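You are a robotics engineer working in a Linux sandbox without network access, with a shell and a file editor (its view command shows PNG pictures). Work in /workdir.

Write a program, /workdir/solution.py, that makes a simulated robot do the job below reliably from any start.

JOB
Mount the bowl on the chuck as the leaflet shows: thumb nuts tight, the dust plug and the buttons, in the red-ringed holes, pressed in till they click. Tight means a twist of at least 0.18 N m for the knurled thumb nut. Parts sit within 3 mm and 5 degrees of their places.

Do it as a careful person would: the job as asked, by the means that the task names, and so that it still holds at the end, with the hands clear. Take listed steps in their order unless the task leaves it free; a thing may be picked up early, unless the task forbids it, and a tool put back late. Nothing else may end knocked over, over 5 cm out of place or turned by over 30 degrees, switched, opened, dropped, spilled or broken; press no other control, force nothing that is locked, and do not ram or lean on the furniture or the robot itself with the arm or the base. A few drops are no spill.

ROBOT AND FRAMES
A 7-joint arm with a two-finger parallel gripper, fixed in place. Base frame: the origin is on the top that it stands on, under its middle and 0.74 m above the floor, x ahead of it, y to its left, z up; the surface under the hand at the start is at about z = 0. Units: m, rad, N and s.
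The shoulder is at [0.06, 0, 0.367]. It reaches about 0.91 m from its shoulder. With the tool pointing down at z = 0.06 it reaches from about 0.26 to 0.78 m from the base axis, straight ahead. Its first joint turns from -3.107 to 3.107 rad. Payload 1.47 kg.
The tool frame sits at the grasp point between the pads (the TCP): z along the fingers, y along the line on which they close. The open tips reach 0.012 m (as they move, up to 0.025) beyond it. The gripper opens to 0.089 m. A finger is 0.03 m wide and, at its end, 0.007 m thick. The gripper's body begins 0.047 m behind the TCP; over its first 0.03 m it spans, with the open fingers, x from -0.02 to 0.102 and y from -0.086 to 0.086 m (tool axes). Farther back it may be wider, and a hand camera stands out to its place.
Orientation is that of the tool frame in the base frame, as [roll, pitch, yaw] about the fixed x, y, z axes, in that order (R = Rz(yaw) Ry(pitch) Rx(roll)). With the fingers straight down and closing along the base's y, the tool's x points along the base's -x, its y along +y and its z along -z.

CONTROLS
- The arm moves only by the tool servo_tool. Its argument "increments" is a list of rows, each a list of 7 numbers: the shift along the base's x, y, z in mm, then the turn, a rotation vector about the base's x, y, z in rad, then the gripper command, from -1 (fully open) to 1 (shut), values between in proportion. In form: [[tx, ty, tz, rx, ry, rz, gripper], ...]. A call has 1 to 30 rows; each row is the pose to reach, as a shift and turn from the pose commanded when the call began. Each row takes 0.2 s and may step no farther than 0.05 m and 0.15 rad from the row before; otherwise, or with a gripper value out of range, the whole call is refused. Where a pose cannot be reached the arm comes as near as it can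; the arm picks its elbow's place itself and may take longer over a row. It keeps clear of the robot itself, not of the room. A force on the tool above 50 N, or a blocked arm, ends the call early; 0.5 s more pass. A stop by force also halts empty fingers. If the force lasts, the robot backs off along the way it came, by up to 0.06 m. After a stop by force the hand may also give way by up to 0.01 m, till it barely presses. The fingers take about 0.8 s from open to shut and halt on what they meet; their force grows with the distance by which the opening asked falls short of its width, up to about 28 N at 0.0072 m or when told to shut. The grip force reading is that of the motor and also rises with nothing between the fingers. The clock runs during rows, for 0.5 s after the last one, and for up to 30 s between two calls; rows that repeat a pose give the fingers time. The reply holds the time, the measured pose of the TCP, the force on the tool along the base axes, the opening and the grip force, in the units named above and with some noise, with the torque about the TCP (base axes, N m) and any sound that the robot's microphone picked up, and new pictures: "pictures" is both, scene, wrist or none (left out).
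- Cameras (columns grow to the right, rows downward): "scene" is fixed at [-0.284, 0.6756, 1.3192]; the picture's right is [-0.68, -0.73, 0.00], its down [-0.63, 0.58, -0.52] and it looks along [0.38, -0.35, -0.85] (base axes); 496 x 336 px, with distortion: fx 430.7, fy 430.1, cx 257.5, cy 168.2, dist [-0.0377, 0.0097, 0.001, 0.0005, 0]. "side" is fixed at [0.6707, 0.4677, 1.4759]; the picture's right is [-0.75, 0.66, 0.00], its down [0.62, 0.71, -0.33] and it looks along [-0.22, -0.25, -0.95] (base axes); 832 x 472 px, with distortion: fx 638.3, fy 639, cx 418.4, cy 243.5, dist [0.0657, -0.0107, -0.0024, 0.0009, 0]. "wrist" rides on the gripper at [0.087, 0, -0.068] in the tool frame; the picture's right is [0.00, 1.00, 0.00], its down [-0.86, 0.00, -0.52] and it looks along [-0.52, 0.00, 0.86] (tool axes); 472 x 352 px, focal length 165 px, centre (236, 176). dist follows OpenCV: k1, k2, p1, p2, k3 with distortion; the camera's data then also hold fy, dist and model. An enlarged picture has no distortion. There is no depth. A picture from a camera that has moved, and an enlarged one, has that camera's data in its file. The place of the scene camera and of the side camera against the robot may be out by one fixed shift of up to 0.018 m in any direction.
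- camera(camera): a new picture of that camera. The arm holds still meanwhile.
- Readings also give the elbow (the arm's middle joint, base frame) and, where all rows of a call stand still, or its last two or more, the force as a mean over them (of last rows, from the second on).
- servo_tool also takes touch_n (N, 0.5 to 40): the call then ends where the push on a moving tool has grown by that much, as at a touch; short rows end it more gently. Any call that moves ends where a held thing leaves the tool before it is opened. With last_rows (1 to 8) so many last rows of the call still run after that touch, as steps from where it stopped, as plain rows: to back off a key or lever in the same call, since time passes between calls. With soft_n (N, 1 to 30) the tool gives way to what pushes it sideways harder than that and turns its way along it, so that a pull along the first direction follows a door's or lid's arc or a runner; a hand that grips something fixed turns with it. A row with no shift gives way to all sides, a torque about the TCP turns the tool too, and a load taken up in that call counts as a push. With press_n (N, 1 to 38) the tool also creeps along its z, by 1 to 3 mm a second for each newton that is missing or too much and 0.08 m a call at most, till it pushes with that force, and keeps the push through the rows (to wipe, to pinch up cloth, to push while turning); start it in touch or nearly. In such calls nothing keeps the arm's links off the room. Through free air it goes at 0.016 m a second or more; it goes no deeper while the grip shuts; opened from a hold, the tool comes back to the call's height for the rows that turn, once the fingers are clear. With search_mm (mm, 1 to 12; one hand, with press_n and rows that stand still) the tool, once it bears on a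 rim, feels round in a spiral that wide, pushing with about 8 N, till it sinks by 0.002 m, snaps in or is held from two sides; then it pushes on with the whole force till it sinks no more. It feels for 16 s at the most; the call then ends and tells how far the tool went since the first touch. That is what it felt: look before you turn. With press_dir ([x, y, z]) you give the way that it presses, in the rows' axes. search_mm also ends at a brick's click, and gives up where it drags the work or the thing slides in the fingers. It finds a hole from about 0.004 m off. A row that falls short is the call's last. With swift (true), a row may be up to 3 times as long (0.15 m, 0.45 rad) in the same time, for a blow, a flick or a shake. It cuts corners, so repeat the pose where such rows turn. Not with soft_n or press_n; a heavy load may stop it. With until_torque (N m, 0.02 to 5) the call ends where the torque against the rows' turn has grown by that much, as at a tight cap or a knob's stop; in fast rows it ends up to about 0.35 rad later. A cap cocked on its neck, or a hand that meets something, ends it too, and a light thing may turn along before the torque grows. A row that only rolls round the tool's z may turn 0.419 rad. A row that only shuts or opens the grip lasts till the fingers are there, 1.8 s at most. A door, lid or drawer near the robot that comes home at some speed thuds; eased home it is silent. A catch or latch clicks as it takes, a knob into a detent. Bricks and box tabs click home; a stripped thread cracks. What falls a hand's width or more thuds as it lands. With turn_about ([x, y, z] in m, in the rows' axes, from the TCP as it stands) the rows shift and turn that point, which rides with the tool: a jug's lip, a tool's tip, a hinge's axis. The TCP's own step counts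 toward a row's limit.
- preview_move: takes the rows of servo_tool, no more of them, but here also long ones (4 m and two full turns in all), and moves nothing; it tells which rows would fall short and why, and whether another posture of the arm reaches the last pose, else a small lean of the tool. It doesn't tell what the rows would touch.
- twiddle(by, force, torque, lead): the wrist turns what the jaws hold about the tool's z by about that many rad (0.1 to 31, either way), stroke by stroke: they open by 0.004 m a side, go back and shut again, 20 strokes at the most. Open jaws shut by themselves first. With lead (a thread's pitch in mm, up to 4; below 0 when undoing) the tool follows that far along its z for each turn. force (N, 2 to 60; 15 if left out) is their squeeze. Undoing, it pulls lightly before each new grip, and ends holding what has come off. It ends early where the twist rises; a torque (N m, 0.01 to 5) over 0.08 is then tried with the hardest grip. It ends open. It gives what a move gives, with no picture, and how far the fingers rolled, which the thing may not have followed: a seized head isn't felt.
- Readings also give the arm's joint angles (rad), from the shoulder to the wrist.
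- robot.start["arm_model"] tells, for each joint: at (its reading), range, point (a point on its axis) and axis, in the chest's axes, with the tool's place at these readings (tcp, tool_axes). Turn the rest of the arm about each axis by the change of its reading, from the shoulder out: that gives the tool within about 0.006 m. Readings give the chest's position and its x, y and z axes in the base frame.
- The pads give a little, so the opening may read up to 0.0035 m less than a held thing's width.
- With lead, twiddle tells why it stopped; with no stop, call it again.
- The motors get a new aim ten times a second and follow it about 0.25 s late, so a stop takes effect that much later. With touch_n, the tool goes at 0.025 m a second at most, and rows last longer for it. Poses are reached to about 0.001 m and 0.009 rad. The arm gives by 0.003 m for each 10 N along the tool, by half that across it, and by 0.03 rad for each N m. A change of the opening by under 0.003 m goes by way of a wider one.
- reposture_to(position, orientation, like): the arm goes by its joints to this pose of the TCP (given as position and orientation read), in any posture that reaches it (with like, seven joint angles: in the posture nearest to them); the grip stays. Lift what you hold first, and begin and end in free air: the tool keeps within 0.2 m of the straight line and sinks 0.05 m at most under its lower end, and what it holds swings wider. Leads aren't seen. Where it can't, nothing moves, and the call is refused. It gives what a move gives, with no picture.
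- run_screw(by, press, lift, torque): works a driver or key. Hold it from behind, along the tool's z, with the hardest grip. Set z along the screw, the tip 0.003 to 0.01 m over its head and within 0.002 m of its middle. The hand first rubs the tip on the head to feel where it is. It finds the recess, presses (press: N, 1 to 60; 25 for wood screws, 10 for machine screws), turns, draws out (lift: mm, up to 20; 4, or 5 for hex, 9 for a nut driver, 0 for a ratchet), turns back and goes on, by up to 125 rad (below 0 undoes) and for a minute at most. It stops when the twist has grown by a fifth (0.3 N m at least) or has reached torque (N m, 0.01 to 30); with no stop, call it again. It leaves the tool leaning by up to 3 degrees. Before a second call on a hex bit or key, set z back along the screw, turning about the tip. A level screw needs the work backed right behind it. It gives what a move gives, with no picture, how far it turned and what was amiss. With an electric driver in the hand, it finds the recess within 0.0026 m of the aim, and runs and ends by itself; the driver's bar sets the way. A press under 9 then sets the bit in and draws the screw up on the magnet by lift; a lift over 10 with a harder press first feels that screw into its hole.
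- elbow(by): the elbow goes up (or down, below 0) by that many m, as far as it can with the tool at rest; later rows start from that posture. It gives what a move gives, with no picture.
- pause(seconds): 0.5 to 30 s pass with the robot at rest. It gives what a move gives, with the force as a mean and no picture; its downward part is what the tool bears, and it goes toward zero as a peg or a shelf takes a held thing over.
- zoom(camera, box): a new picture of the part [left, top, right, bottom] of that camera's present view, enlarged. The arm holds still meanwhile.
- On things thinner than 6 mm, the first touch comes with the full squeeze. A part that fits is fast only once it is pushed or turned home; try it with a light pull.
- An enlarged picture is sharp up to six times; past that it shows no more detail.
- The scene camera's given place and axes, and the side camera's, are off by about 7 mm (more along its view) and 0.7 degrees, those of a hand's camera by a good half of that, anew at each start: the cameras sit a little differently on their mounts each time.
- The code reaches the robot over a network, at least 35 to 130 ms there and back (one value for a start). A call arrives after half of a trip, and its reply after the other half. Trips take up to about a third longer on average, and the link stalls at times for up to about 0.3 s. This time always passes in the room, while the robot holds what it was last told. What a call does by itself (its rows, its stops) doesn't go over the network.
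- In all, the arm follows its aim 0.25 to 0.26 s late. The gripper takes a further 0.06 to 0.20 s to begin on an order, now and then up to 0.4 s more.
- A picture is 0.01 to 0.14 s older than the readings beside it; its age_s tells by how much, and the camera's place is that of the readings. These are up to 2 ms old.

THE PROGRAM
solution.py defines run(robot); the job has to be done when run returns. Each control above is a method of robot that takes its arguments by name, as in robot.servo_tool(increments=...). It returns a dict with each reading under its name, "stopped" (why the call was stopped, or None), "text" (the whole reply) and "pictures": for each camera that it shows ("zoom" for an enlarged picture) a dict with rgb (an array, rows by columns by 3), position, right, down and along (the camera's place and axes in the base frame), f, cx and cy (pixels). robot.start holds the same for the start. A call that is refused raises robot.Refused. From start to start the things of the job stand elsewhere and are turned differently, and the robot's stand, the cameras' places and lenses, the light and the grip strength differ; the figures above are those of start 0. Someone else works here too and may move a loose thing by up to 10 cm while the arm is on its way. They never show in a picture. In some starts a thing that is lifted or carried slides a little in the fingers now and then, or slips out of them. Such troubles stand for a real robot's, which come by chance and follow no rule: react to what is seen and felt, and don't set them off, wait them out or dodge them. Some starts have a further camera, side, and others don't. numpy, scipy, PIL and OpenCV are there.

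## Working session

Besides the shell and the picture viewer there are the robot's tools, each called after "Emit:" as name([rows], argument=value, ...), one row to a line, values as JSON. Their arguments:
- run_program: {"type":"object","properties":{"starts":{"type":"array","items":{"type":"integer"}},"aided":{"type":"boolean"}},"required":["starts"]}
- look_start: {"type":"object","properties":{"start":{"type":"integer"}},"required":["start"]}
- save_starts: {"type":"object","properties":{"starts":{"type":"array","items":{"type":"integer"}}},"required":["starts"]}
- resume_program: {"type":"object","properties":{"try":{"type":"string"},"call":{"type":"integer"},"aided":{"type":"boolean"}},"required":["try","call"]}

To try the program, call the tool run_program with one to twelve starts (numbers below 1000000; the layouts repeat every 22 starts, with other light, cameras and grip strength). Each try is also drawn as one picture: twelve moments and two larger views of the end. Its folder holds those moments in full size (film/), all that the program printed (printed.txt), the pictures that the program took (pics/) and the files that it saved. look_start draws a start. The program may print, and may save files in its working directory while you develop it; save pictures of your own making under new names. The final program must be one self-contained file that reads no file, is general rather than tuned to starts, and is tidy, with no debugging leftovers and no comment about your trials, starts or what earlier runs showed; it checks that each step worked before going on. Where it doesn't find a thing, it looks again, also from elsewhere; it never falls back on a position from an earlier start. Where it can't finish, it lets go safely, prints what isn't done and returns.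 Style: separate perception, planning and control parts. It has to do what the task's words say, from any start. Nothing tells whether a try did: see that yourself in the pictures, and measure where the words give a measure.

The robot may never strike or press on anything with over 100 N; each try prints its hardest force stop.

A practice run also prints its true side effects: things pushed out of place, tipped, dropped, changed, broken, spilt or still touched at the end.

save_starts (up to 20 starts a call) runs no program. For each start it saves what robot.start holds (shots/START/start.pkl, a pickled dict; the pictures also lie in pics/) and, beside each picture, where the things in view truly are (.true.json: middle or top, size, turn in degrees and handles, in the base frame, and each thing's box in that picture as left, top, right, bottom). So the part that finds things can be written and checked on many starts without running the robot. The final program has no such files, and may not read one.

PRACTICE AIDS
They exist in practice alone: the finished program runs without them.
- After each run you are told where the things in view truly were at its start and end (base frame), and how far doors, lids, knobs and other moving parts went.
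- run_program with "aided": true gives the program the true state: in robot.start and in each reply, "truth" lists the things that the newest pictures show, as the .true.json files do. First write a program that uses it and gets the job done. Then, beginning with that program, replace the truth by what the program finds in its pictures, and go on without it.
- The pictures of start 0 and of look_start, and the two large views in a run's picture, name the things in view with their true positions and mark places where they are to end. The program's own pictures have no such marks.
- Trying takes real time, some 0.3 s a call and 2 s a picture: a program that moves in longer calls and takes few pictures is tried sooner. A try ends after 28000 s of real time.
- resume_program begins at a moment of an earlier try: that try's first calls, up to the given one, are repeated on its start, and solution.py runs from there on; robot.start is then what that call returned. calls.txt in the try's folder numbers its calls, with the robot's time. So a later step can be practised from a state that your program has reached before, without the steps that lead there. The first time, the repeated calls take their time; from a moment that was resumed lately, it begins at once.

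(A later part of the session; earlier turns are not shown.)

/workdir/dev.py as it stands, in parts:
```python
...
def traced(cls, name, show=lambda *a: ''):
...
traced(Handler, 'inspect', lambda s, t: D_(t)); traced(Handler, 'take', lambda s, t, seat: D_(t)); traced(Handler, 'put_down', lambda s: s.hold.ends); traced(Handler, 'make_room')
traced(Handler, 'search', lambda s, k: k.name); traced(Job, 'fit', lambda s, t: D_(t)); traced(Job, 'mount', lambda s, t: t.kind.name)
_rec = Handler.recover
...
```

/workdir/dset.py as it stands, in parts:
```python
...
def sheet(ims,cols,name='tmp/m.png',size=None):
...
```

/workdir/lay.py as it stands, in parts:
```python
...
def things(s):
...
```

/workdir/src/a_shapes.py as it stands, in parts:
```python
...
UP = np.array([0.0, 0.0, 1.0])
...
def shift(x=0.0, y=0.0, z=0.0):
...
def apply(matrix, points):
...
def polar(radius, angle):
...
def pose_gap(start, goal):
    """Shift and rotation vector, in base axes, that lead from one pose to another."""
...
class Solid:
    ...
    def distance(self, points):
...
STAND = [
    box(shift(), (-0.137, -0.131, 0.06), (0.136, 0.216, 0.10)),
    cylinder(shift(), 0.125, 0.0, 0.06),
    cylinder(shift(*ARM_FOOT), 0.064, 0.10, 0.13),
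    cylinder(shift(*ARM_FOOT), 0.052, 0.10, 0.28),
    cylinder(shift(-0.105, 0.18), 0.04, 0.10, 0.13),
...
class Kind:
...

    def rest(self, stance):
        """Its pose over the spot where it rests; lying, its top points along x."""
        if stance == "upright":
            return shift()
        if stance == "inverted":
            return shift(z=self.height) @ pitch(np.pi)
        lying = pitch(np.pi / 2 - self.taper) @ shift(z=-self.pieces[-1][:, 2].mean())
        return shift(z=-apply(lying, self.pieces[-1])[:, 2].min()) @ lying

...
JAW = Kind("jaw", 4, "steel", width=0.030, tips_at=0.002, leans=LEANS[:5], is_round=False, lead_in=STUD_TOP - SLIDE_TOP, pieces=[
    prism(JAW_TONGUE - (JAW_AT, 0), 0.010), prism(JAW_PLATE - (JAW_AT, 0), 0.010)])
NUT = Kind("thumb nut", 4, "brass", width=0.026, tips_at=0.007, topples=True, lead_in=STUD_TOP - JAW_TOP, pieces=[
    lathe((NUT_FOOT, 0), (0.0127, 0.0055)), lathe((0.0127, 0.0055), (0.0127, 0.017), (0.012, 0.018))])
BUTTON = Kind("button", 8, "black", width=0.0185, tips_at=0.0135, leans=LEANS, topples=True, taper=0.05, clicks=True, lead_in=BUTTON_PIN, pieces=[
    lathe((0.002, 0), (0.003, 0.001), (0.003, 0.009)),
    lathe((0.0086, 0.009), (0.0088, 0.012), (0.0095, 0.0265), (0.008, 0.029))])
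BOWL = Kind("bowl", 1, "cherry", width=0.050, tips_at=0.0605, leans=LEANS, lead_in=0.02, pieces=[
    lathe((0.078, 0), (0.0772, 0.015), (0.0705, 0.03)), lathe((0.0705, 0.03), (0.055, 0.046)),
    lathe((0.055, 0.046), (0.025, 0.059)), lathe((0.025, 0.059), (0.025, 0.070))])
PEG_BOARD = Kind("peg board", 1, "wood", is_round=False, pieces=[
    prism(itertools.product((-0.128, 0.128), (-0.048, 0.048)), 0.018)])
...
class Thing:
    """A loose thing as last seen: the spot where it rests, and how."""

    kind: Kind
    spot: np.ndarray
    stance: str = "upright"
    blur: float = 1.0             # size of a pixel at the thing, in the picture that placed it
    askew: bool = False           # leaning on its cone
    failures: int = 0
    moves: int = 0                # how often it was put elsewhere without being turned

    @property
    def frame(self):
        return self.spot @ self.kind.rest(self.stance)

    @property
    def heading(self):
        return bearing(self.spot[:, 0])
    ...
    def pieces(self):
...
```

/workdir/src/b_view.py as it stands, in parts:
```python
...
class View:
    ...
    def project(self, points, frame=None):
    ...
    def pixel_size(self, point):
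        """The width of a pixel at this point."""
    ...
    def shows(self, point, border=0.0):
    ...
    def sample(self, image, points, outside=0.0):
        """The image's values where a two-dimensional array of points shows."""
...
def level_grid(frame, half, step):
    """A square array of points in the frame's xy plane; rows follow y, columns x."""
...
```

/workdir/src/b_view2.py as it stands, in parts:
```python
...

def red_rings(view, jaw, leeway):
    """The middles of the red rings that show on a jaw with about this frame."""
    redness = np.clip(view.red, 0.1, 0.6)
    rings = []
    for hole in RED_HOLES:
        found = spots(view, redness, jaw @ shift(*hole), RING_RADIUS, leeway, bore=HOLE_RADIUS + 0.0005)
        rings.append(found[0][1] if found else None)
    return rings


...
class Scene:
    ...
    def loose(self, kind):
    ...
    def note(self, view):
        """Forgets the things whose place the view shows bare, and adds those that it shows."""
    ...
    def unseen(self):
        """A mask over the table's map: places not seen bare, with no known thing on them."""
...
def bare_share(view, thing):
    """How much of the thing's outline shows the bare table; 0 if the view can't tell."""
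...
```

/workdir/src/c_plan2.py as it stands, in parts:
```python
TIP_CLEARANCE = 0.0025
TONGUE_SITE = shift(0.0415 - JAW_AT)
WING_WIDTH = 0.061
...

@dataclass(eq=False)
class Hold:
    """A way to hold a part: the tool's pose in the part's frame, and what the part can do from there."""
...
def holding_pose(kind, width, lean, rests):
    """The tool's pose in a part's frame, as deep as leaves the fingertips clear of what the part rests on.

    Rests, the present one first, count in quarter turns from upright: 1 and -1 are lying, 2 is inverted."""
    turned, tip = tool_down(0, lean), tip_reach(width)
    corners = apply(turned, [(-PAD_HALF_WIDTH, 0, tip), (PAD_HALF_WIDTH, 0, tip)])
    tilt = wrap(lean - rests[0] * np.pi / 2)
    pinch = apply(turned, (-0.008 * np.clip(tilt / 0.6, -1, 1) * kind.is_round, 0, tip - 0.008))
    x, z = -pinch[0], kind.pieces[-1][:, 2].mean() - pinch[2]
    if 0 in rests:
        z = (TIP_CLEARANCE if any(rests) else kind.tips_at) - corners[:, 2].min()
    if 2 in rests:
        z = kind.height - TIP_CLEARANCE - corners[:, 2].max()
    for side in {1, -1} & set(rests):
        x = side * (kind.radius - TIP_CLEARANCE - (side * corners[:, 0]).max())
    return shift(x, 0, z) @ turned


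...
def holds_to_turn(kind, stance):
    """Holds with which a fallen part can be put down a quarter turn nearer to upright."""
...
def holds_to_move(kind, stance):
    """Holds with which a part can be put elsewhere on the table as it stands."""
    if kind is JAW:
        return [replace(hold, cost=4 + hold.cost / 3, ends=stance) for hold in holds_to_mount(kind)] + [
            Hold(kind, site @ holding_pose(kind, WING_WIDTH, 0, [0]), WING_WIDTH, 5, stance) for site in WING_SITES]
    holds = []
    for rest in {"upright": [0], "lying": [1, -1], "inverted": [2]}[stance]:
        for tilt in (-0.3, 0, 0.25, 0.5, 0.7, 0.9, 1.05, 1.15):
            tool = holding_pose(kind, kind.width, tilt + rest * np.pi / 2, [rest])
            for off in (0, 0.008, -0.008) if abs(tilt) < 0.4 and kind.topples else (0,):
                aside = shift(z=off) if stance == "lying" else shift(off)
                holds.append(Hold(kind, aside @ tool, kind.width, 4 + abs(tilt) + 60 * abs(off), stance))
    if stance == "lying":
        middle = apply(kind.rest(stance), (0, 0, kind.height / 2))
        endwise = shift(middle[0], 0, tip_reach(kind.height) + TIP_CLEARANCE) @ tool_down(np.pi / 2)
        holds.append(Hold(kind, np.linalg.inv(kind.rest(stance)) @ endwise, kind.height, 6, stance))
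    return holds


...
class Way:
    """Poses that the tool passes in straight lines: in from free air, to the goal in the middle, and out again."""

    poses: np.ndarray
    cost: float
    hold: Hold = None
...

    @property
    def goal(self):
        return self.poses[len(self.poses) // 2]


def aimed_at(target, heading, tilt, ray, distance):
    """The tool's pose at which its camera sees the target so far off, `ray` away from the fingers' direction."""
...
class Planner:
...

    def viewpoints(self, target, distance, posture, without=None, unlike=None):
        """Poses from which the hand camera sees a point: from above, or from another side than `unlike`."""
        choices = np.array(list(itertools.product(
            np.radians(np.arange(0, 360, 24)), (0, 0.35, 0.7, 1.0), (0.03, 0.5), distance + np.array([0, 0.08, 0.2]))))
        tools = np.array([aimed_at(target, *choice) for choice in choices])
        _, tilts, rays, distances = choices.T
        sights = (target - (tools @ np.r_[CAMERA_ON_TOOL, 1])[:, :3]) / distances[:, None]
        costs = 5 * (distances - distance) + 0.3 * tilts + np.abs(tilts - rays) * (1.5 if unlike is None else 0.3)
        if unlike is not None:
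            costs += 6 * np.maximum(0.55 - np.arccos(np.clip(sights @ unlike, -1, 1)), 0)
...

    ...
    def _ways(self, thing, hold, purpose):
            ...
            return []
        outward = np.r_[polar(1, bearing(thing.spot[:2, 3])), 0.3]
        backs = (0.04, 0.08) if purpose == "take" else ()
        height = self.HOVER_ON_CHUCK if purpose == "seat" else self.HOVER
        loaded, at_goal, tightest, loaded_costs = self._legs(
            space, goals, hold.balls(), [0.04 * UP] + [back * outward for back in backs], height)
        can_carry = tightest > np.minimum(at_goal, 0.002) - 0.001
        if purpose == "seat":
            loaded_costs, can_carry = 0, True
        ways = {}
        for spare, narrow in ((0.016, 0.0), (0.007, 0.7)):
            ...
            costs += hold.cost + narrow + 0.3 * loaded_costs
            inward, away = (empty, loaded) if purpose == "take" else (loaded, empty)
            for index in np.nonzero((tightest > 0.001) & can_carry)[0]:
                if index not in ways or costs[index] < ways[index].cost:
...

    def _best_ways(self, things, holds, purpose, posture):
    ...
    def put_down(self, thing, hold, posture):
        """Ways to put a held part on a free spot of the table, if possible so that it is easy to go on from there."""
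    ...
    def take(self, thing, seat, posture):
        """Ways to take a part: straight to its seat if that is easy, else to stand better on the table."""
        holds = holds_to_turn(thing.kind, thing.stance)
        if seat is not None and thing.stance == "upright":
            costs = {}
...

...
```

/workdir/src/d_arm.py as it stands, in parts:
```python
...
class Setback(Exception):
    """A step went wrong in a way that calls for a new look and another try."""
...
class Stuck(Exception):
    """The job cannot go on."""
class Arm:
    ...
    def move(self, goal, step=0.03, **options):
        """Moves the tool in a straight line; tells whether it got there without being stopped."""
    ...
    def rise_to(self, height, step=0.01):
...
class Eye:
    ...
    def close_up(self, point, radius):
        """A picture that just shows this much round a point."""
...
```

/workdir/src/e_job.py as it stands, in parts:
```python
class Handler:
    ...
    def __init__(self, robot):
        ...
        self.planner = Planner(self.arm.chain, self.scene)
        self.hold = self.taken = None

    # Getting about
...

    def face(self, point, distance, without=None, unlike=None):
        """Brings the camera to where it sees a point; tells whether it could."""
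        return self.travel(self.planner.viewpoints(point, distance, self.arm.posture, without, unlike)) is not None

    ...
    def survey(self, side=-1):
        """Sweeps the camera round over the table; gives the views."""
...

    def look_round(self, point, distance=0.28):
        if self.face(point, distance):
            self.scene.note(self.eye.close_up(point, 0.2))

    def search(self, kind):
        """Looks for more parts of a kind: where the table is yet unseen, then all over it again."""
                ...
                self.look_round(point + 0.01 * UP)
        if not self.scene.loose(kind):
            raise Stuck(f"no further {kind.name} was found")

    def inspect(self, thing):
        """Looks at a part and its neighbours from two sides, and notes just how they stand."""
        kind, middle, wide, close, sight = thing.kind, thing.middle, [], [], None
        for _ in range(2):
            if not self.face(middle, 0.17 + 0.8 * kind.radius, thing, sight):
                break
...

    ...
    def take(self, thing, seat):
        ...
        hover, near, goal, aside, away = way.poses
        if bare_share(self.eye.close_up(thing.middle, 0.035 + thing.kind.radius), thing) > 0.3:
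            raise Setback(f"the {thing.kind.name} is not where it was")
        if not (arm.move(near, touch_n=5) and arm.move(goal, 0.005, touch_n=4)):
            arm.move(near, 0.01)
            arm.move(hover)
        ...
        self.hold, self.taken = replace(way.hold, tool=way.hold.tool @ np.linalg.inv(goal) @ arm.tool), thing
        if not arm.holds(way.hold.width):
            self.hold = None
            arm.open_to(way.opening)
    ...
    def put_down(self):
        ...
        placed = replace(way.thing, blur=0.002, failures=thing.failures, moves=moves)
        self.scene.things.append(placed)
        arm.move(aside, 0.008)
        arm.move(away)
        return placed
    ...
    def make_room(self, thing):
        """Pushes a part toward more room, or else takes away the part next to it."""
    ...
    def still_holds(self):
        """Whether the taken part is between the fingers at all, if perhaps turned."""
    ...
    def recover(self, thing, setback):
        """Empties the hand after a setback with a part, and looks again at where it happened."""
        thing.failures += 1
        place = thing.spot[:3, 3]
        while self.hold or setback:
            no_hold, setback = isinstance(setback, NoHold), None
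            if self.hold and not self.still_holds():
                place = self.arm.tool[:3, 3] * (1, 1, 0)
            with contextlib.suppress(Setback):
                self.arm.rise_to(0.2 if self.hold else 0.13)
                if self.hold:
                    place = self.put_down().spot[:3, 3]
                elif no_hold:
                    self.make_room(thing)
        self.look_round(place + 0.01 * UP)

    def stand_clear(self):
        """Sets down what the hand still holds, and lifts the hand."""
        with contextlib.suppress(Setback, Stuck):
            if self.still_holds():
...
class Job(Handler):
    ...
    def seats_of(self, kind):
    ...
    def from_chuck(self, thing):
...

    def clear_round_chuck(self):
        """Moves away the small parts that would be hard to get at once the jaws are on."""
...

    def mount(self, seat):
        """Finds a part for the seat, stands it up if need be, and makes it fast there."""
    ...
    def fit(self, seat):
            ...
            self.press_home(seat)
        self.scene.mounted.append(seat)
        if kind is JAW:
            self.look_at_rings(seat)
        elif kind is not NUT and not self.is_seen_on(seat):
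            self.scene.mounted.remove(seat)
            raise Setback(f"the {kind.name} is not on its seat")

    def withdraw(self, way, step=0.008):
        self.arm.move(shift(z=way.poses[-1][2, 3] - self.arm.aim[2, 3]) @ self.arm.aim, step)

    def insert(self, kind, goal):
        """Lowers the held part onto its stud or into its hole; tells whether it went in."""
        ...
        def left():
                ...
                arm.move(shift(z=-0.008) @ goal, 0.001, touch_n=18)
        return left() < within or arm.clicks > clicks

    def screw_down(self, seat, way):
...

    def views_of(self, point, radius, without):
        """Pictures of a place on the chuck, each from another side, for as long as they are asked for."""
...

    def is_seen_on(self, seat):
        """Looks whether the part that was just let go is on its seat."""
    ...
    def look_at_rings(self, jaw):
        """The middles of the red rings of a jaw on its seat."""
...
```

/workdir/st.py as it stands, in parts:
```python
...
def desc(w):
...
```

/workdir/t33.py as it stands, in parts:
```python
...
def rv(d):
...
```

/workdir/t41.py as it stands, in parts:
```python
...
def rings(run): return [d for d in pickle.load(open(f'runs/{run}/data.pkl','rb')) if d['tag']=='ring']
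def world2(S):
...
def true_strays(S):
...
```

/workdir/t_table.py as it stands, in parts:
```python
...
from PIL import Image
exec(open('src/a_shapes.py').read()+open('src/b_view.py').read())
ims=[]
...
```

View /workdir/tmp/m.png

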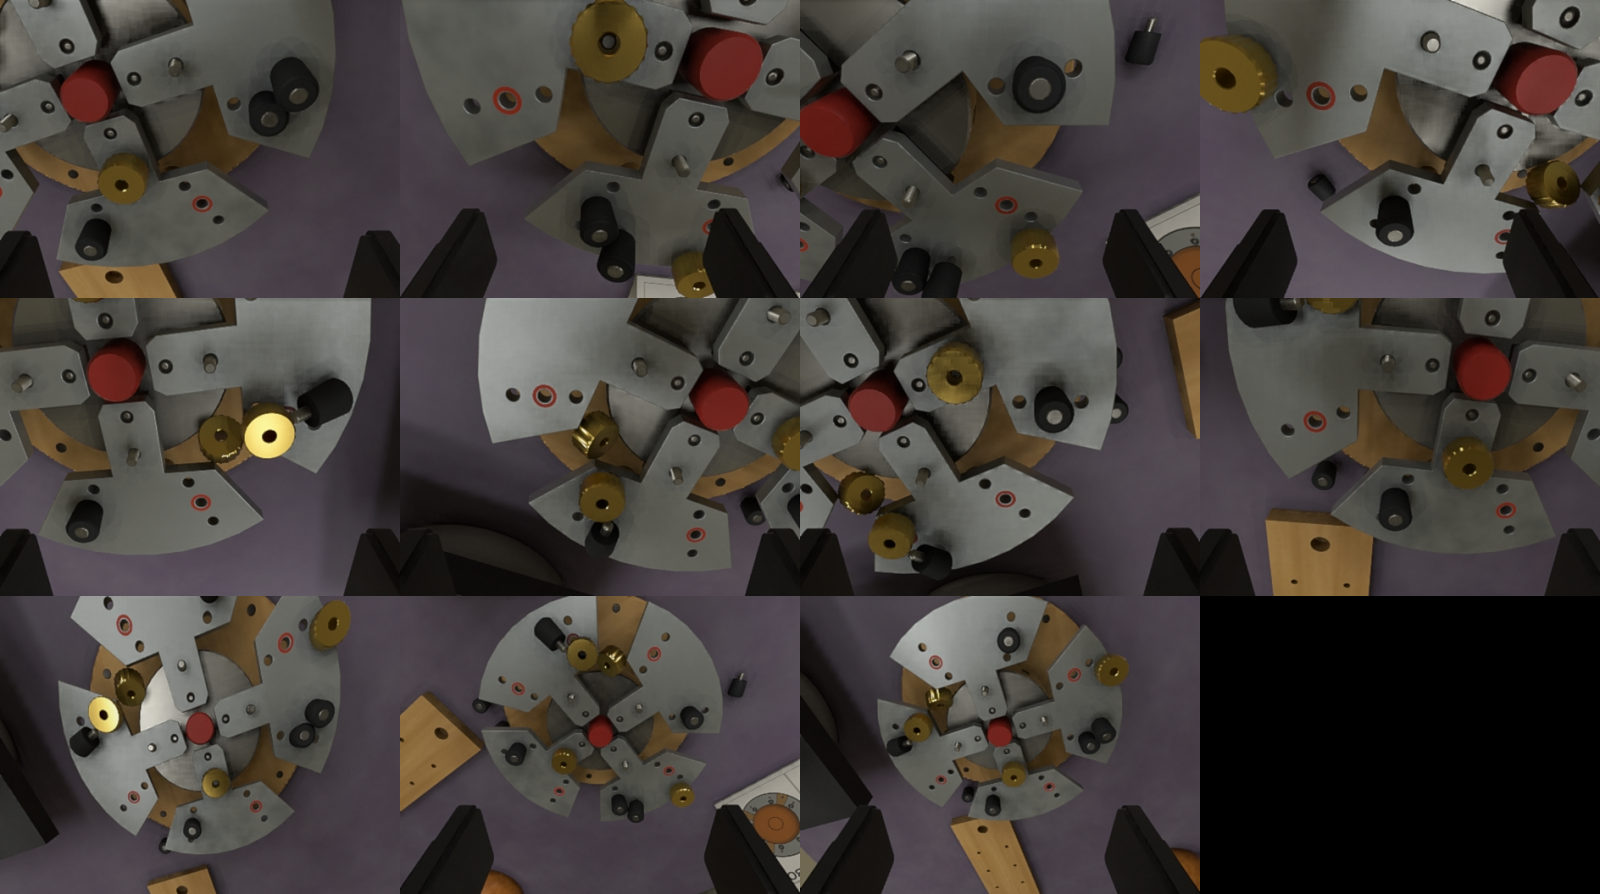

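```bash
cd /workdir && cp -r src src_bak2 && python - <<'EOF'
def edit(p,*pairs):
    s=open(p).read()
    for a,b in pairs:
        assert s.count(a)==1,(p,s.count(a),a[:60]); s=s.replace(a,b)
    open(p,'w').write(s)
edit('src/a_shapes.py',
("""    askew: bool = False           # leaning on its cone
""","""    askew: bool = False           # leaning on its cone
    perched: bool = False         # it fell onto something else, and only its middle is known
"""),
("""    def rest(self, stance):""","""    @property
    def waist(self):
        \"\"\"The height of the middle of its body.\"\"\"
        return self.pieces[-1][:, 2].mean()

    def rest(self, stance):"""),
("shift(z=-self.pieces[-1][:, 2].mean())","shift(z=-self.waist)"))
edit('src/b_view2.py',
('''def red_rings(''','''def find_perched(views, kind, scene, frame, reach):
    """A small part that lies on top of other things within reach of the frame's origin, or None.

    It is the free place, close over some solid, that has the part's colour in the views that can see it."""
    step = 0.004
    cells = level_grid(shift(*frame[:2, 3]), reach, step) + np.arange(0, 0.145, step)[:, None, None, None] * UP
    near = [solid for solid in scene.solids() + STAND if solid.distance(cells[::6, ::6, ::6]).min() < 0.02]
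    alike = [solid for thing in scene.things + scene.mounted if thing.kind is kind for solid in thing.solids()]
    room, room_to_alike = (np.min([solid.distance(cells) for solid in solids] + [cells[..., 0] + 9], 0)
                           for solids in (near, alike))
    supported = np.any([np.roll(room, levels, 0) < 0.002 for levels in range(2, 6)], 0)
    points = cells[supported & (room > 0.006) & (room_to_alike > 0.008) & (cells[..., 2] > 0.022)]

    def meets(blocked, directions, distances):
        passed = points + distances[:, None, None] * directions
        indices = np.round((passed - cells[0, 0, 0]) / step).astype(int)[..., ::-1]
        indices = np.clip(indices + 1, 0, np.array(room.shape) + 1)
        return np.pad(blocked, 1)[tuple(np.moveaxis(indices, -1, 0))].any(0)

    ayes, noes = np.zeros((2, len(points)))
    for view in views:
        sights = (points - view.position) / np.linalg.norm(points - view.position, axis=1, keepdims=True)
        size = max(3, round(0.012 / view.pixel_size(points.mean(0))))
        colour = view.sample(cv2.blur(view.surfaces[kind.surface].astype(np.float32), (size, size)), points[None])[0]
        seen = view.sample(~view.behind_hand, points[None])[0] > 0.99
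        seen &= ~meets(room < 0.002, -sights, np.arange(0.006, 0.2, 0.006))
        ayes += seen * (colour > 0.5) * colour * ~meets(room_to_alike < 0.005, sights, np.arange(0, 0.12, 0.008))
        noes += seen * np.maximum(1 - colour / 0.5, 0)
    scores = ayes - 2 * noes
    if scores.max() < 1.6:
        return None
    best = points[(scores > 0.8 * scores.max()) & (np.linalg.norm(points - points[scores.argmax()], axis=1) < 0.02)]
    return Thing(kind, shift(*best.mean(0) - kind.waist * UP), blur=0.0, perched=True)


def red_rings('''))
edit('src/c_plan2.py',
("kind.pieces[-1][:, 2].mean() - pinch[2]","kind.waist - pinch[2]"),
("""        for tilt in (-0.3, 0, 0.25, 0.5, 0.7, 0.9, 1.05, 1.15):
            tool = holding_pose(kind, kind.width, tilt + rest * np.pi / 2, [rest])
            for off in (0, 0.008, -0.008) if abs(tilt) < 0.4 and kind.topples else (0,):
                aside = shift(z=off) if stance == "lying" else shift(off)
                holds.append(Hold(kind, aside @ tool, kind.width, 4 + abs(tilt) + 60 * abs(off), stance))
""","""        for tilt in TILTS:
            tool = holding_pose(kind, kind.width, tilt + rest * np.pi / 2, [rest])
            offsets = (0, 0.008, -0.008) if abs(tilt) < 0.4 else (0, -0.005 * np.sign(tilt))
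            holds += [Hold(kind, tool @ shift(off * np.cos(tilt), 0, off * np.sin(tilt)), kind.width,
                           4 + abs(tilt) + 60 * abs(off), stance) for off in (offsets if kind.topples else [0])]
"""),
("""@dataclass(eq=False)
class Way:""","""def holds_to_fetch(kind):
    \"\"\"Wide holds on the middle of a perched part, however it lies.\"\"\"
    width, sunk = max(kind.width, kind.height), shift(z=kind.waist - 0.007 - kind.tips_at)
    return [Hold(kind, shift(-back * np.sign(tilt), 0, up) @ sunk @ holding_pose(kind, width, tilt, [0]), width,
                 abs(tilt) + 200 * (up + back), "upright")
            for tilt in TILTS for back, up in ((0, 0), (0, 0.004), (0.005, 0.002))]


@dataclass(eq=False)
class Way:"""),
("""TONGUE_SITE =""","""TILTS = (-0.7, -0.5, -0.3, 0, 0.25, 0.5, 0.7, 0.9, 1.05, 1.15)
TONGUE_SITE ="""),
('''    def viewpoints(self, target, distance, posture, without=None, unlike=None):
        """Poses from which the hand camera sees a point: from above, or from another side than `unlike`."""
        choices = np.array(list(itertools.product(
            np.radians(np.arange(0, 360, 24)), (0, 0.35, 0.7, 1.0), (0.03, 0.5), distance + np.array([0, 0.08, 0.2]))))
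''','''    def viewpoints(self, target, distance, posture, without=None, like=-UP, unlike=None):
        """Poses from which the hand camera sees a point, in a direction near to one and far from another."""
        choices = np.array(list(itertools.product(np.radians(np.arange(0, 360, 24)), (-0.45, 0, 0.35, 0.7, 1.0),
                                                  (0.03, 0.5), distance + np.array([0, 0.08, 0.2]))))
'''),
("""        _, tilts, rays, distances = choices.T
""","""        _, tilts, _, distances = choices.T
"""),
("""        costs = 5 * (distances - distance) + 0.3 * tilts + np.abs(tilts - rays) * (1.5 if unlike is None else 0.3)
""","""        costs = 5 * (distances - distance) + 0.3 * np.abs(tilts)
        costs += np.arccos(np.clip(sights @ like, -1, 1)) * (3 if like[2] > -1 else 1.5 if unlike is None else 0.3)
"""),
("""        backs = (0.04, 0.08) if purpose == "take" else ()
        height = self.HOVER_ON_CHUCK if purpose == "seat" else self.HOVER
""","""        backs = (0.04, 0.08, 0.12) if thing.perched else (0.04, 0.08) if purpose == "take" else ()
        height = self.HOVER_ON_CHUCK if purpose == "seat" or thing.perched else self.HOVER
"""),
("""        if purpose == "seat":
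            loaded_costs, can_carry = 0, True
""","""        if purpose == "seat" or thing.perched:
            loaded_costs, can_carry = 0, True
"""),
("""            inward, away = (empty, loaded) if purpose == "take" else (loaded, empty)
""","""            inward, away = (loaded, empty) if purpose != "take" else (empty, empty if thing.perched else loaded)
"""),
("""        holds = holds_to_turn(thing.kind, thing.stance)
        if seat""","""        if thing.perched:
            return self._best_ways([thing], holds_to_fetch(thing.kind), "take", posture)
        holds = holds_to_turn(thing.kind, thing.stance)
        if seat"""),
)
s=open('src/e_job.py').read()
a,b=s.index("    def search(self, kind):"),s.index("    def inspect(self, thing):")
s=s[:a]+'''    def look_at_unseen(self):
        """Looks at the patches of the table that have not been seen bare, one at each step."""
        points, looked = self.scene.table.points, np.zeros_like(self.scene.table.bare)
        for _ in range(12):
            depth = cv2.distanceTransform((self.scene.unseen() & ~looked).astype(np.uint8), cv2.DIST_L2, 3)
            if not depth.any():
                return
            point = points[np.unravel_index(depth.argmax(), depth.shape)]
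            looked |= np.linalg.norm(points - point, axis=-1) < 0.07
            yield self.look_round(point)

    def views_of(self, point, radius, without=None):
        """Pictures of a place, each from another side, for as long as they are asked for."""
        sight = None
        for _ in range(3):
            if self.face(point, 0.12 + radius, without=without, unlike=sight):
                view = self.eye.close_up(point, radius)
                sight = (point - view.position) / np.linalg.norm(point - view.position)
                yield view

    def look_on_top(self, kind, frame, height):
        """Looks for a part that fell onto what stands at the frame; at the chuck, also under the jaws."""
        views = list(self.views_of(apply(frame, (0, 0, height)), 0.15))
        for angle in np.radians(np.arange(22.5, 360, 45)) if frame is self.chuck else ():
            point = apply(frame, (*polar(0.09, angle), 0.035))
            if self.face(point, 0.24, like=frame[:3, :3] @ (*polar(-0.8, angle), -0.6)):
                views.append(self.eye.close_up(point, 0.11))
        found = find_perched(views, kind, self.scene, frame, 0.14)
        if found:
            self.scene.things.append(found)
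        else:
            for view in views:
                self.scene.note(view)

    def looks_for(self, kind, trail):
        """Looks in ever less likely places for a part, first along the trail on which it was lost."""
        yield from map(self.look_round, trail) if len(trail) else self.look_at_unseen()
        for side in (1, -1):
            if kind.topples:
                yield self.look_on_top(kind, self.chuck, 0.125)
            self.scene.table.bare[:] = False
            for view in self.survey(side):
                self.scene.note(view)
            yield
            for board in self.scene.loose(PEG_BOARD) * kind.topples:
                yield self.look_on_top(kind, board.spot, 0.03)
            yield from self.look_at_unseen()

    def search(self, kind, trail=()):
        """Looks for one more part of a kind; tells whether there is one."""
        known = len(self.scene.loose(kind))
        return any(len(self.scene.loose(kind)) > known for _ in self.looks_for(kind, trail))

'''+s[b:]
a,b=s.index("    def views_of(self, point, radius, without):"),s.index("    def is_seen_on(")
s=s[:a]+s[b:]
a,b=s.index("    def clear_round_chuck(self):"),s.index("    def mount(self, seat):")
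s=s[:a]+'''    def would_be_hemmed_in(self, thing):
        """Whether a part would be hard to get at once the jaws are on."""
        self.scene.mounted = self.seats[:-1]
        ways = self.planner.take(thing, self.seats_of(thing.kind)[0], self.arm.posture)
        self.scene.mounted = []
        return not ways or ways[0].cost > 4

    def clear_round_chuck(self):
        """Moves away the small parts that the jaws would hem in."""
        cleared = set()
        for _ in range(30):
            waiting = [thing for thing in self.scene.loose(NUT) + self.scene.loose(BUTTON)
                       if self.from_chuck(thing) < 0.27 and thing not in cleared and thing.failures < 4]
            if not waiting:
                return
            thing = min(waiting, key=lambda thing: (thing.failures, self.from_chuck(thing)))
            try:
                self.inspect(thing)
                if self.would_be_hemmed_in(thing):
                    self.take(thing, None)
                    thing = self.put_down()
                cleared.add(thing)
            except Setback as setback:
                self.recover(thing, setback)

'''+s[b:]
open('src/e_job.py','w').write(s)
edit('src/e_job.py',
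("""        self.hold = self.taken = None
""","""        self.chuck = None
        self.hold = None          # on the part in the fingers
        self.taken = None         # that part as it last stood, till it is let go where it was meant to be
"""),
('''    def face(self, point, distance, without=None, unlike=None):''','''    def face(self, point, distance, **wishes):'''),
("self.arm.posture, without, unlike)) is not None","self.arm.posture, **wishes)) is not None"),
("""    def look_round(self, point, distance=0.28):
        if self.face(point, distance):
            self.scene.note(self.eye.close_up(point, 0.2))
""","""    def look_round(self, spot):
        point = np.r_[spot[:2], 0.01]
        if self.face(point, 0.28):
            self.scene.note(self.eye.close_up(point, 0.2))
"""),
("""        kind, middle, wide, close, sight = thing.kind, thing.middle, [], [], None
""","""        if thing.perched:
            return
        kind, middle, wide, close, sight = thing.kind, thing.middle, [], [], None
"""),
("0.17 + 0.8 * kind.radius, thing, sight)","0.17 + 0.8 * kind.radius, without=thing, unlike=sight)"),
("""        if bare_share(self.eye.close_up(thing.middle, 0.035 + thing.kind.radius), thing) > 0.3:
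""","""        if not thing.perched and bare_share(self.eye.close_up(thing.middle, 0.035 + thing.kind.radius), thing) > 0.3:
"""),
("""        if not (arm.move(near, touch_n=5) and arm.move(goal, 0.005, touch_n=4)):
""","""        arrived = arm.move(near, touch_n=5) and arm.move(goal, 0.005, touch_n=4)
        if not (arrived or thing.perched and np.linalg.norm(pose_gap(arm.tool, goal)[0]) < 0.007):
"""),
("""        if not arm.holds(way.hold.width):
""","""        if not (self.still_holds() if thing.perched else arm.holds(way.hold.width)):
"""),
("""        self.scene.things.append(placed)
""","""        self.scene.things.append(placed)
        self.taken = None
"""),
("""        place = thing.spot[:3, 3]
        while self.hold or setback:
            no_hold, setback = isinstance(setback, NoHold), None
            if self.hold and not self.still_holds():
                place = self.arm.tool[:3, 3] * (1, 1, 0)
            with contextlib.suppress(Setback):
                self.arm.rise_to(0.2 if self.hold else 0.13)
                if self.hold:
                    place = self.put_down().spot[:3, 3]
                elif no_hold:
                    self.make_room(thing)
        self.look_round(place + 0.01 * UP)
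""","""        while self.hold or setback:
            no_hold, setback = isinstance(setback, NoHold), None
            with contextlib.suppress(Setback):
                self.arm.rise_to(0.2 if self.still_holds() else 0.13)
                if self.hold:
                    thing = self.put_down()
                elif no_hold:
                    self.make_room(thing)
        lost, self.taken = self.taken, None
        if lost:
            ends = lost.spot[:2, 3], self.arm.tool[:2, 3]
            self.search(lost.kind, np.linspace(*ends, int(np.linalg.norm(ends[1] - ends[0]) / 0.15 + 1.5)))
        else:
            self.look_round(thing.spot[:, 3])
"""),
("""            if not self.scene.loose(kind):
                self.search(kind)
""","""            if not (self.scene.loose(kind) or self.search(kind)):
                raise Stuck(f"no further {kind.name} was found")
"""),
("""        self.scene.mounted.append(seat)
        if kind is JAW:
            self.look_at_rings(seat)
        elif kind is not NUT and not self.is_seen_on(seat):
            self.scene.mounted.remove(seat)
            raise Setback(f"the {kind.name} is not on its seat")
""","""        self.scene.mounted.append(seat)
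        if kind is JAW:
            self.look_at_rings(seat)
        elif kind is not NUT and not self.is_seen_on(seat):
            self.scene.mounted.remove(seat)
            if kind is BOWL:
                self.scene.things.append(replace(seat, blur=0.0))
                self.taken = None
            raise Setback(f"the {kind.name} is not on its seat")
        self.taken = None
"""),
("""        return left() < within or arm.clicks > clicks
""","""        if kind is BOWL and left() < within and np.linalg.norm(pose_gap(arm.tool, goal)[0][:2]) > 0.001:
            arm.move(shift(z=0.004) @ arm.aim, 0.002)
            arm.move(shift(z=0.003) @ goal, 0.001, touch_n=4)
            arm.move(shift(z=-0.004) @ goal, 0.001, touch_n=3)
        return left() < within or arm.clicks > clicks
"""),
)
edit('dev.py',("traced(Handler, 'search', lambda s, k: k.name)","traced(Handler, 'search', lambda s, k, *a: k.name)"))
EOF
cat > t42.py <<'EOF'
from t41 import *
for run in sys.argv[1:]:
    for i,S in enumerate(rings(run)):
        sc,pl,seats,C=world2(S); V=[rv(r) for r in S['recs']]; T=true_strays(S); L=lambda p:np.round(apply(np.linalg.inv(C),p),3).tolist()
        sc.things=[t for t in sc.things if np.linalg.norm(t.spot[:2,3]-C[:2,3])>.135]
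        print(run,i,[(t['name'].split()[-1],L(t['centre']),t['tilt']) for t in T])
        for kind in (NUT,BUTTON):
            for n in range(4):
                t0=time.time(); f=find_perched(V,kind,sc,C,.14)
                if f is None: break
                c=f.spot[:3,3]+kind.waist*UP; e=min([c-t['centre'] for t in T]+[np.ones(3)],key=np.linalg.norm); sc.things.append(f); dt=time.time()-t0
                w=pl.take(f,None,Q)
                print('    ',kind.name,L(c),'err',np.round(1e3*e),'%.1fs'%dt,desc(w[0])[13:55] if w else 'NO WAY')
EOF
python t42.py 032_start3 032_start9 032_start13 032_start15
```

```text
032_start3 0 []
032_start3 1 []
032_start3 2 []
032_start3 3 [('button', [-0.037, -0.052, 0.031], 180), ('button', [0.034, -0.029, 0.095], 0), ('nut', [0.039, 0.001, 0.125], 0)]
     thumb nut [0.032, -0.001, 0.132] err [-7. -2.  7.] 1.9s cost 0.3 tilt 0.00 head 0 open 16 at [0.36
     button [0.032, -0.031, 0.094] err [-2. -2. -1.] 1.2s NO WAY
032_start9 0 []
032_start9 1 [('nut', [-0.032, 0.111, 0.107], 0)]
     thumb nut [-0.03, 0.112, 0.11] err [ 1. -2.  3.] 1.0s cost 1.4 tilt 0.00 head 0 open 16 at [ 0.4
     button [0.016, 0.018, 0.104] err [-93. -48.  -3.] 1.2s cost 4.6 tilt -0.50 head -75 open 7 at [ 0
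032_start9 2 [('nut', [-0.034, -0.071, 0.107], 0), ('nut', [-0.032, 0.111, 0.107], 0)]
     thumb nut [-0.032, -0.071, 0.11] err [-0. -2.  3.] 1.1s cost 1.9 tilt -0.50 head -15 open 16 at [ 
     thumb nut [-0.03, 0.112, 0.11] err [ 1. -2.  3.] 1.2s cost 1.4 tilt 0.00 head 0 open 16 at [ 0.4
     button [-0.02, -0.099, 0.11] err [-28. -14.   3.] 1.2s cost 2.0 tilt -0.50 head 0 open 16 at [ 0.
032_start9 3 [('nut', [-0.05, -0.048, 0.085], 46), ('button', [0.019, 0.096, 0.113], 11), ('button', [0.125, -0.052, 0.015], 0), ('nut', [-0.034, -0.072, 0.107], 0), ('nut', [-0.032, 0.111, 0.107], 0)]
     thumb nut [-0.043, -0.041, 0.093] err [ 7. -7.  8.] 1.2s NO WAY
     thumb nut [-0.03, 0.111, 0.11] err [ 0. -2.  3.] 1.2s cost 1.4 tilt 0.00 head 0 open 16 at [ 0.4
     thumb nut [-0.033, -0.071, 0.11] err [ 1. -2.  3.] 1.1s cost 1.9 tilt -0.50 head -15 open 16 at [ 
     thumb nut [-0.068, -0.06, 0.028] err [-12.  18. -57.] 1.2s cost 5.5 tilt 1.15 head -75 open 16 at [ 0
     button [-0.02, -0.1, 0.11] err [-28. -14.   3.] 1.3s cost 2.0 tilt -0.50 head 0 open 16 at [ 0.
     button [0.019, 0.098, 0.11] err [ 2. -0. -3.] 1.0s cost 1.2 tilt 0.00 head 30 open 16 at [ 0.
     button [0.016, 0.018, 0.104] err [-78.   3.  -9.] 1.2s cost 4.6 tilt -0.50 head -75 open 7 at [ 0
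032_start13 0 []
     thumb nut [0.094, -0.14, 0.028] err [1000. 1000. 1000.] 1.2s cost 0.8 tilt 0.00 head -45 open 16 at [ 0
     thumb nut [-0.042, 0.085, 0.109] err [1000. 1000. 1000.] 1.1s cost 2.1 tilt -0.30 head 30 open 16 at [0.
     thumb nut [-0.024, 0.096, 0.104] err [1000. 1000. 1000.] 1.3s cost 2.8 tilt 0.00 head 30 open 16 at [0.3
032_start13 1 [('nut', [0.019, -0.066, 0.107], 0)]
     thumb nut [0.016, -0.064, 0.109] err [-3.  2.  2.] 1.0s cost 1.9 tilt 0.00 head -15 open 16 at [0.
     thumb nut [-0.026, 0.097, 0.107] err [-45. 163.   0.] 1.1s cost 2.2 tilt 0.00 head 30 open 16 at [0.3
     thumb nut [-0.042, 0.082, 0.11] err [-61. 147.   3.] 1.1s cost 1.9 tilt -0.30 head 30 open 16 at [0.
032_start13 2 [('nut', [0.019, -0.066, 0.107], 0)]
     thumb nut [0.016, -0.064, 0.108] err [-3.  2.  1.] 1.0s cost 2.0 tilt 0.00 head -15 open 16 at [0.
     thumb nut [-0.04, 0.083, 0.111] err [-59. 148.   4.] 1.1s cost 1.7 tilt -0.30 head 30 open 16 at [0.
     thumb nut [-0.038, 0.105, 0.106] err [-57. 171.  -1.] 1.1s cost 2.6 tilt 0.00 head 90 open 16 at [0.2
032_start13 3 [('nut', [0.019, -0.066, 0.107], 0), ('nut', [-0.005, 0.097, 0.107], 0), ('button', [-0.066, 0.079, 0.031], 0)]
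     thumb nut [0.016, -0.064, 0.108] err [-3.  2.  1.] 1.2s cost 2.0 tilt 0.00 head -15 open 16 at [0.
     thumb nut [-0.005, 0.098, 0.11] err [-0.  0.  3.] 1.2s cost 1.5 tilt 0.00 head 15 open 16 at [0.3
     thumb nut [-0.032, 0.086, 0.116] err [-27. -11.   9.] 1.2s cost 0.6 tilt -0.30 head 30 open 16 at [0.
     thumb nut [-0.027, 0.109, 0.106] err [-22.  12.  -1.] 1.2s NO WAY
032_start15 0 [('button', [-0.04, 0.129, 0.015], 0)]
032_start15 1 [('button', [-0.04, 0.129, 0.015], 0), ('nut', [0.001, -0.028, 0.107], 180)]
     thumb nut [-0.0, -0.026, 0.108] err [2. 1. 1.] 1.1s cost 1.8 tilt -0.50 head 0 open 16 at [ 0.
032_start15 2 [('nut', [0.001, -0.086, 0.107], 180), ('button', [0.102, -0.006, 0.107], 87), ('button', [-0.04, 0.129, 0.015], 0), ('nut', [0.001, -0.027, 0.107], 180)]
     thumb nut [0.0, -0.025, 0.108] err [2. 1. 1.] 1.0s cost 2.0 tilt -0.50 head 0 open 16 at [ 0.
     thumb nut [0.0, -0.084, 0.109] err [2. 1. 2.] 1.0s cost 2.1 tilt -0.50 head -15 open 16 at [ 
     button [0.105, -0.006, 0.109] err [-0. -3.  2.] 0.8s cost 1.7 tilt 0.00 head -30 open 16 at [ 0
     button [-0.054, 0.092, 0.109] err [-37.  13.  94.] 1.1s cost 1.6 tilt 0.00 head 0 open 16 at [0.42
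032_start15 3 [('button', [-0.035, -0.071, 0.107], 87), ('nut', [0.001, -0.086, 0.107], 180), ('button', [0.102, -0.006, 0.107], 87), ('button', [-0.04, 0.129, 0.015], 0), ('nut', [0.001, -0.027, 0.107], 180)]
     thumb nut [0.0, -0.025, 0.108] err [2. 1. 1.] 1.2s cost 2.0 tilt -0.50 head 0 open 16 at [ 0.
     thumb nut [0.0, -0.084, 0.109] err [2. 1. 2.] 1.0s cost 2.2 tilt -0.50 head -15 open 16 at [ 
     button [0.105, -0.005, 0.109] err [ 1. -3.  2.] 1.1s cost 1.8 tilt 0.00 head -30 open 16 at [ 0
     button [-0.029, -0.069, 0.108] err [ 1. -6.  1.] 0.9s cost 2.6 tilt -0.50 head 45 open 16 at [0.
     button [0.096, 0.024, 0.109] err [29.  6.  2.] 1.0s cost 1.6 tilt 0.00 head 0 open 16 at [ 0.3
     button [-0.054, 0.092, 0.109] err [-37.  14.  94.] 1.1s cost 1.6 tilt 0.00 head 0 open 16 at [0.42
```

```bash
cd /workdir && cat > t43.py <<'EOF'
from t41 import *
def show(run,i,p):
    S=rings(run)[i]; C=S['chuck']; P=apply(C,p); out=[]; ims=[]
    for r in S['recs']:
        v=rv(r)
        if v.shows(P,8):
            x,y=v.project(P).astype(int); n=max(2,int(.005/v.pixel_size(P))); sl=np.s_[max(y-n,0):y+n,max(x-n,0):x+n]
            out.append('%.2f/%.2f/%.2f'%tuple(np.median(a[sl]) for a in (v.light,v.red,v.blue)))
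    print(run,i,p,' '.join(out))
show('032_start9',1,[0.016,0.018,0.104]); show('032_start9',2,[-0.02,-0.099,0.11]); show('032_start9',3,[0.019,0.096,0.113])
show('032_start15',3,[0.105,-0.006,0.109]); show('032_start15',3,[0.096,0.024,0.109]); show('032_start15',3,[-0.054,0.092,0.109]); show('032_start3',3,[0.034,-0.029,0.098])
show('032_start13',0,[0.094,-0.14,0.028]); show('032_start13',0,[-0.042,0.085,0.109]);show('032_start13',1,[0.019,-0.066,0.109]);show('032_start9',3,[-0.068,-0.06,0.028])
sheet([rings(r)[i]['recs'][k]['pic']['rgb'] for r,i in (('032_start13',0),('032_start15',3)) for k in (2,8,9,10)],4,size=(400,298))
EOF
python t43.py
```

```text
032_start9 1 [0.016, 0.018, 0.104] -0.74/0.05/-0.16 -0.58/0.04/-0.15 -0.53/0.08/-0.22 -0.56/0.04/-0.12 -0.63/0.04/-0.13 -0.53/0.05/-0.16 -0.40/0.04/-0.10 -0.59/0.08/-0.22 0.11/0.03/-0.09 -0.49/0.08/-0.20 -0.61/0.05/-0.15
032_start9 2 [-0.02, -0.099, 0.11] -1.33/0.04/-0.13 -1.31/0.03/-0.13 -1.39/0.02/-0.12 -0.97/0.02/-0.08 -0.96/0.04/-0.08 -0.85/0.02/-0.06 -1.05/0.02/-0.07
032_start9 3 [0.019, 0.096, 0.113] -0.89/0.01/-0.06 -1.43/0.02/-0.09 -1.09/0.01/-0.05 -0.78/0.02/-0.06 -1.01/0.01/-0.04 -0.89/0.00/-0.05
032_start15 3 [0.105, -0.006, 0.109] -0.86/0.02/-0.09 -0.79/0.03/-0.09 -0.75/0.02/-0.08 -0.64/0.02/-0.06 -0.75/0.02/-0.07 -1.01/0.04/-0.08
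032_start15 3 [0.096, 0.024, 0.109] -0.77/0.02/-0.08 -0.68/0.01/-0.06 -0.69/0.02/-0.06 -0.61/0.01/-0.06 -0.64/0.01/-0.06 -0.88/0.02/-0.07
032_start15 3 [-0.054, 0.092, 0.109] -1.03/0.13/-0.19 -0.90/0.01/-0.05 -1.21/0.03/-0.11 -0.49/0.01/-0.04 -0.57/0.00/-0.05 -0.73/0.01/-0.05
032_start3 3 [0.034, -0.029, 0.098] -0.94/0.01/-0.04 -0.41/0.04/-0.10 -0.73/0.01/-0.04 -0.65/0.03/-0.09 -0.76/0.01/-0.06 -0.22/0.03/-0.09 -0.81/0.03/-0.07 -0.37/0.17/-0.52
032_start13 0 [0.094, -0.14, 0.028] -0.89/0.07/-0.15 -0.19/0.25/-0.95 0.13/0.03/-0.13 -0.40/0.27/-1.05 -0.30/0.26/-0.96
032_start13 0 [-0.042, 0.085, 0.109] -1.12/0.08/-0.12 -0.07/0.02/-0.12 0.72/-0.00/-0.04 0.73/-0.00/-0.04 0.95/-0.00/-0.04
032_start13 1 [0.019, -0.066, 0.109] -0.10/0.21/-0.78 -0.52/0.26/-1.04 -0.07/0.25/-0.95 -0.65/0.26/-1.06 -0.31/0.21/-0.71 0.20/0.17/-0.74 -0.12/0.24/-0.91
032_start9 3 [-0.068, -0.06, 0.028] 0.39/0.01/-0.06 -0.72/0.25/-0.98 0.70/0.00/-0.06 -0.25/0.06/-0.16 -0.34/0.22/-0.80 0.08/0.26/-0.50 0.76/0.02/-0.04
```

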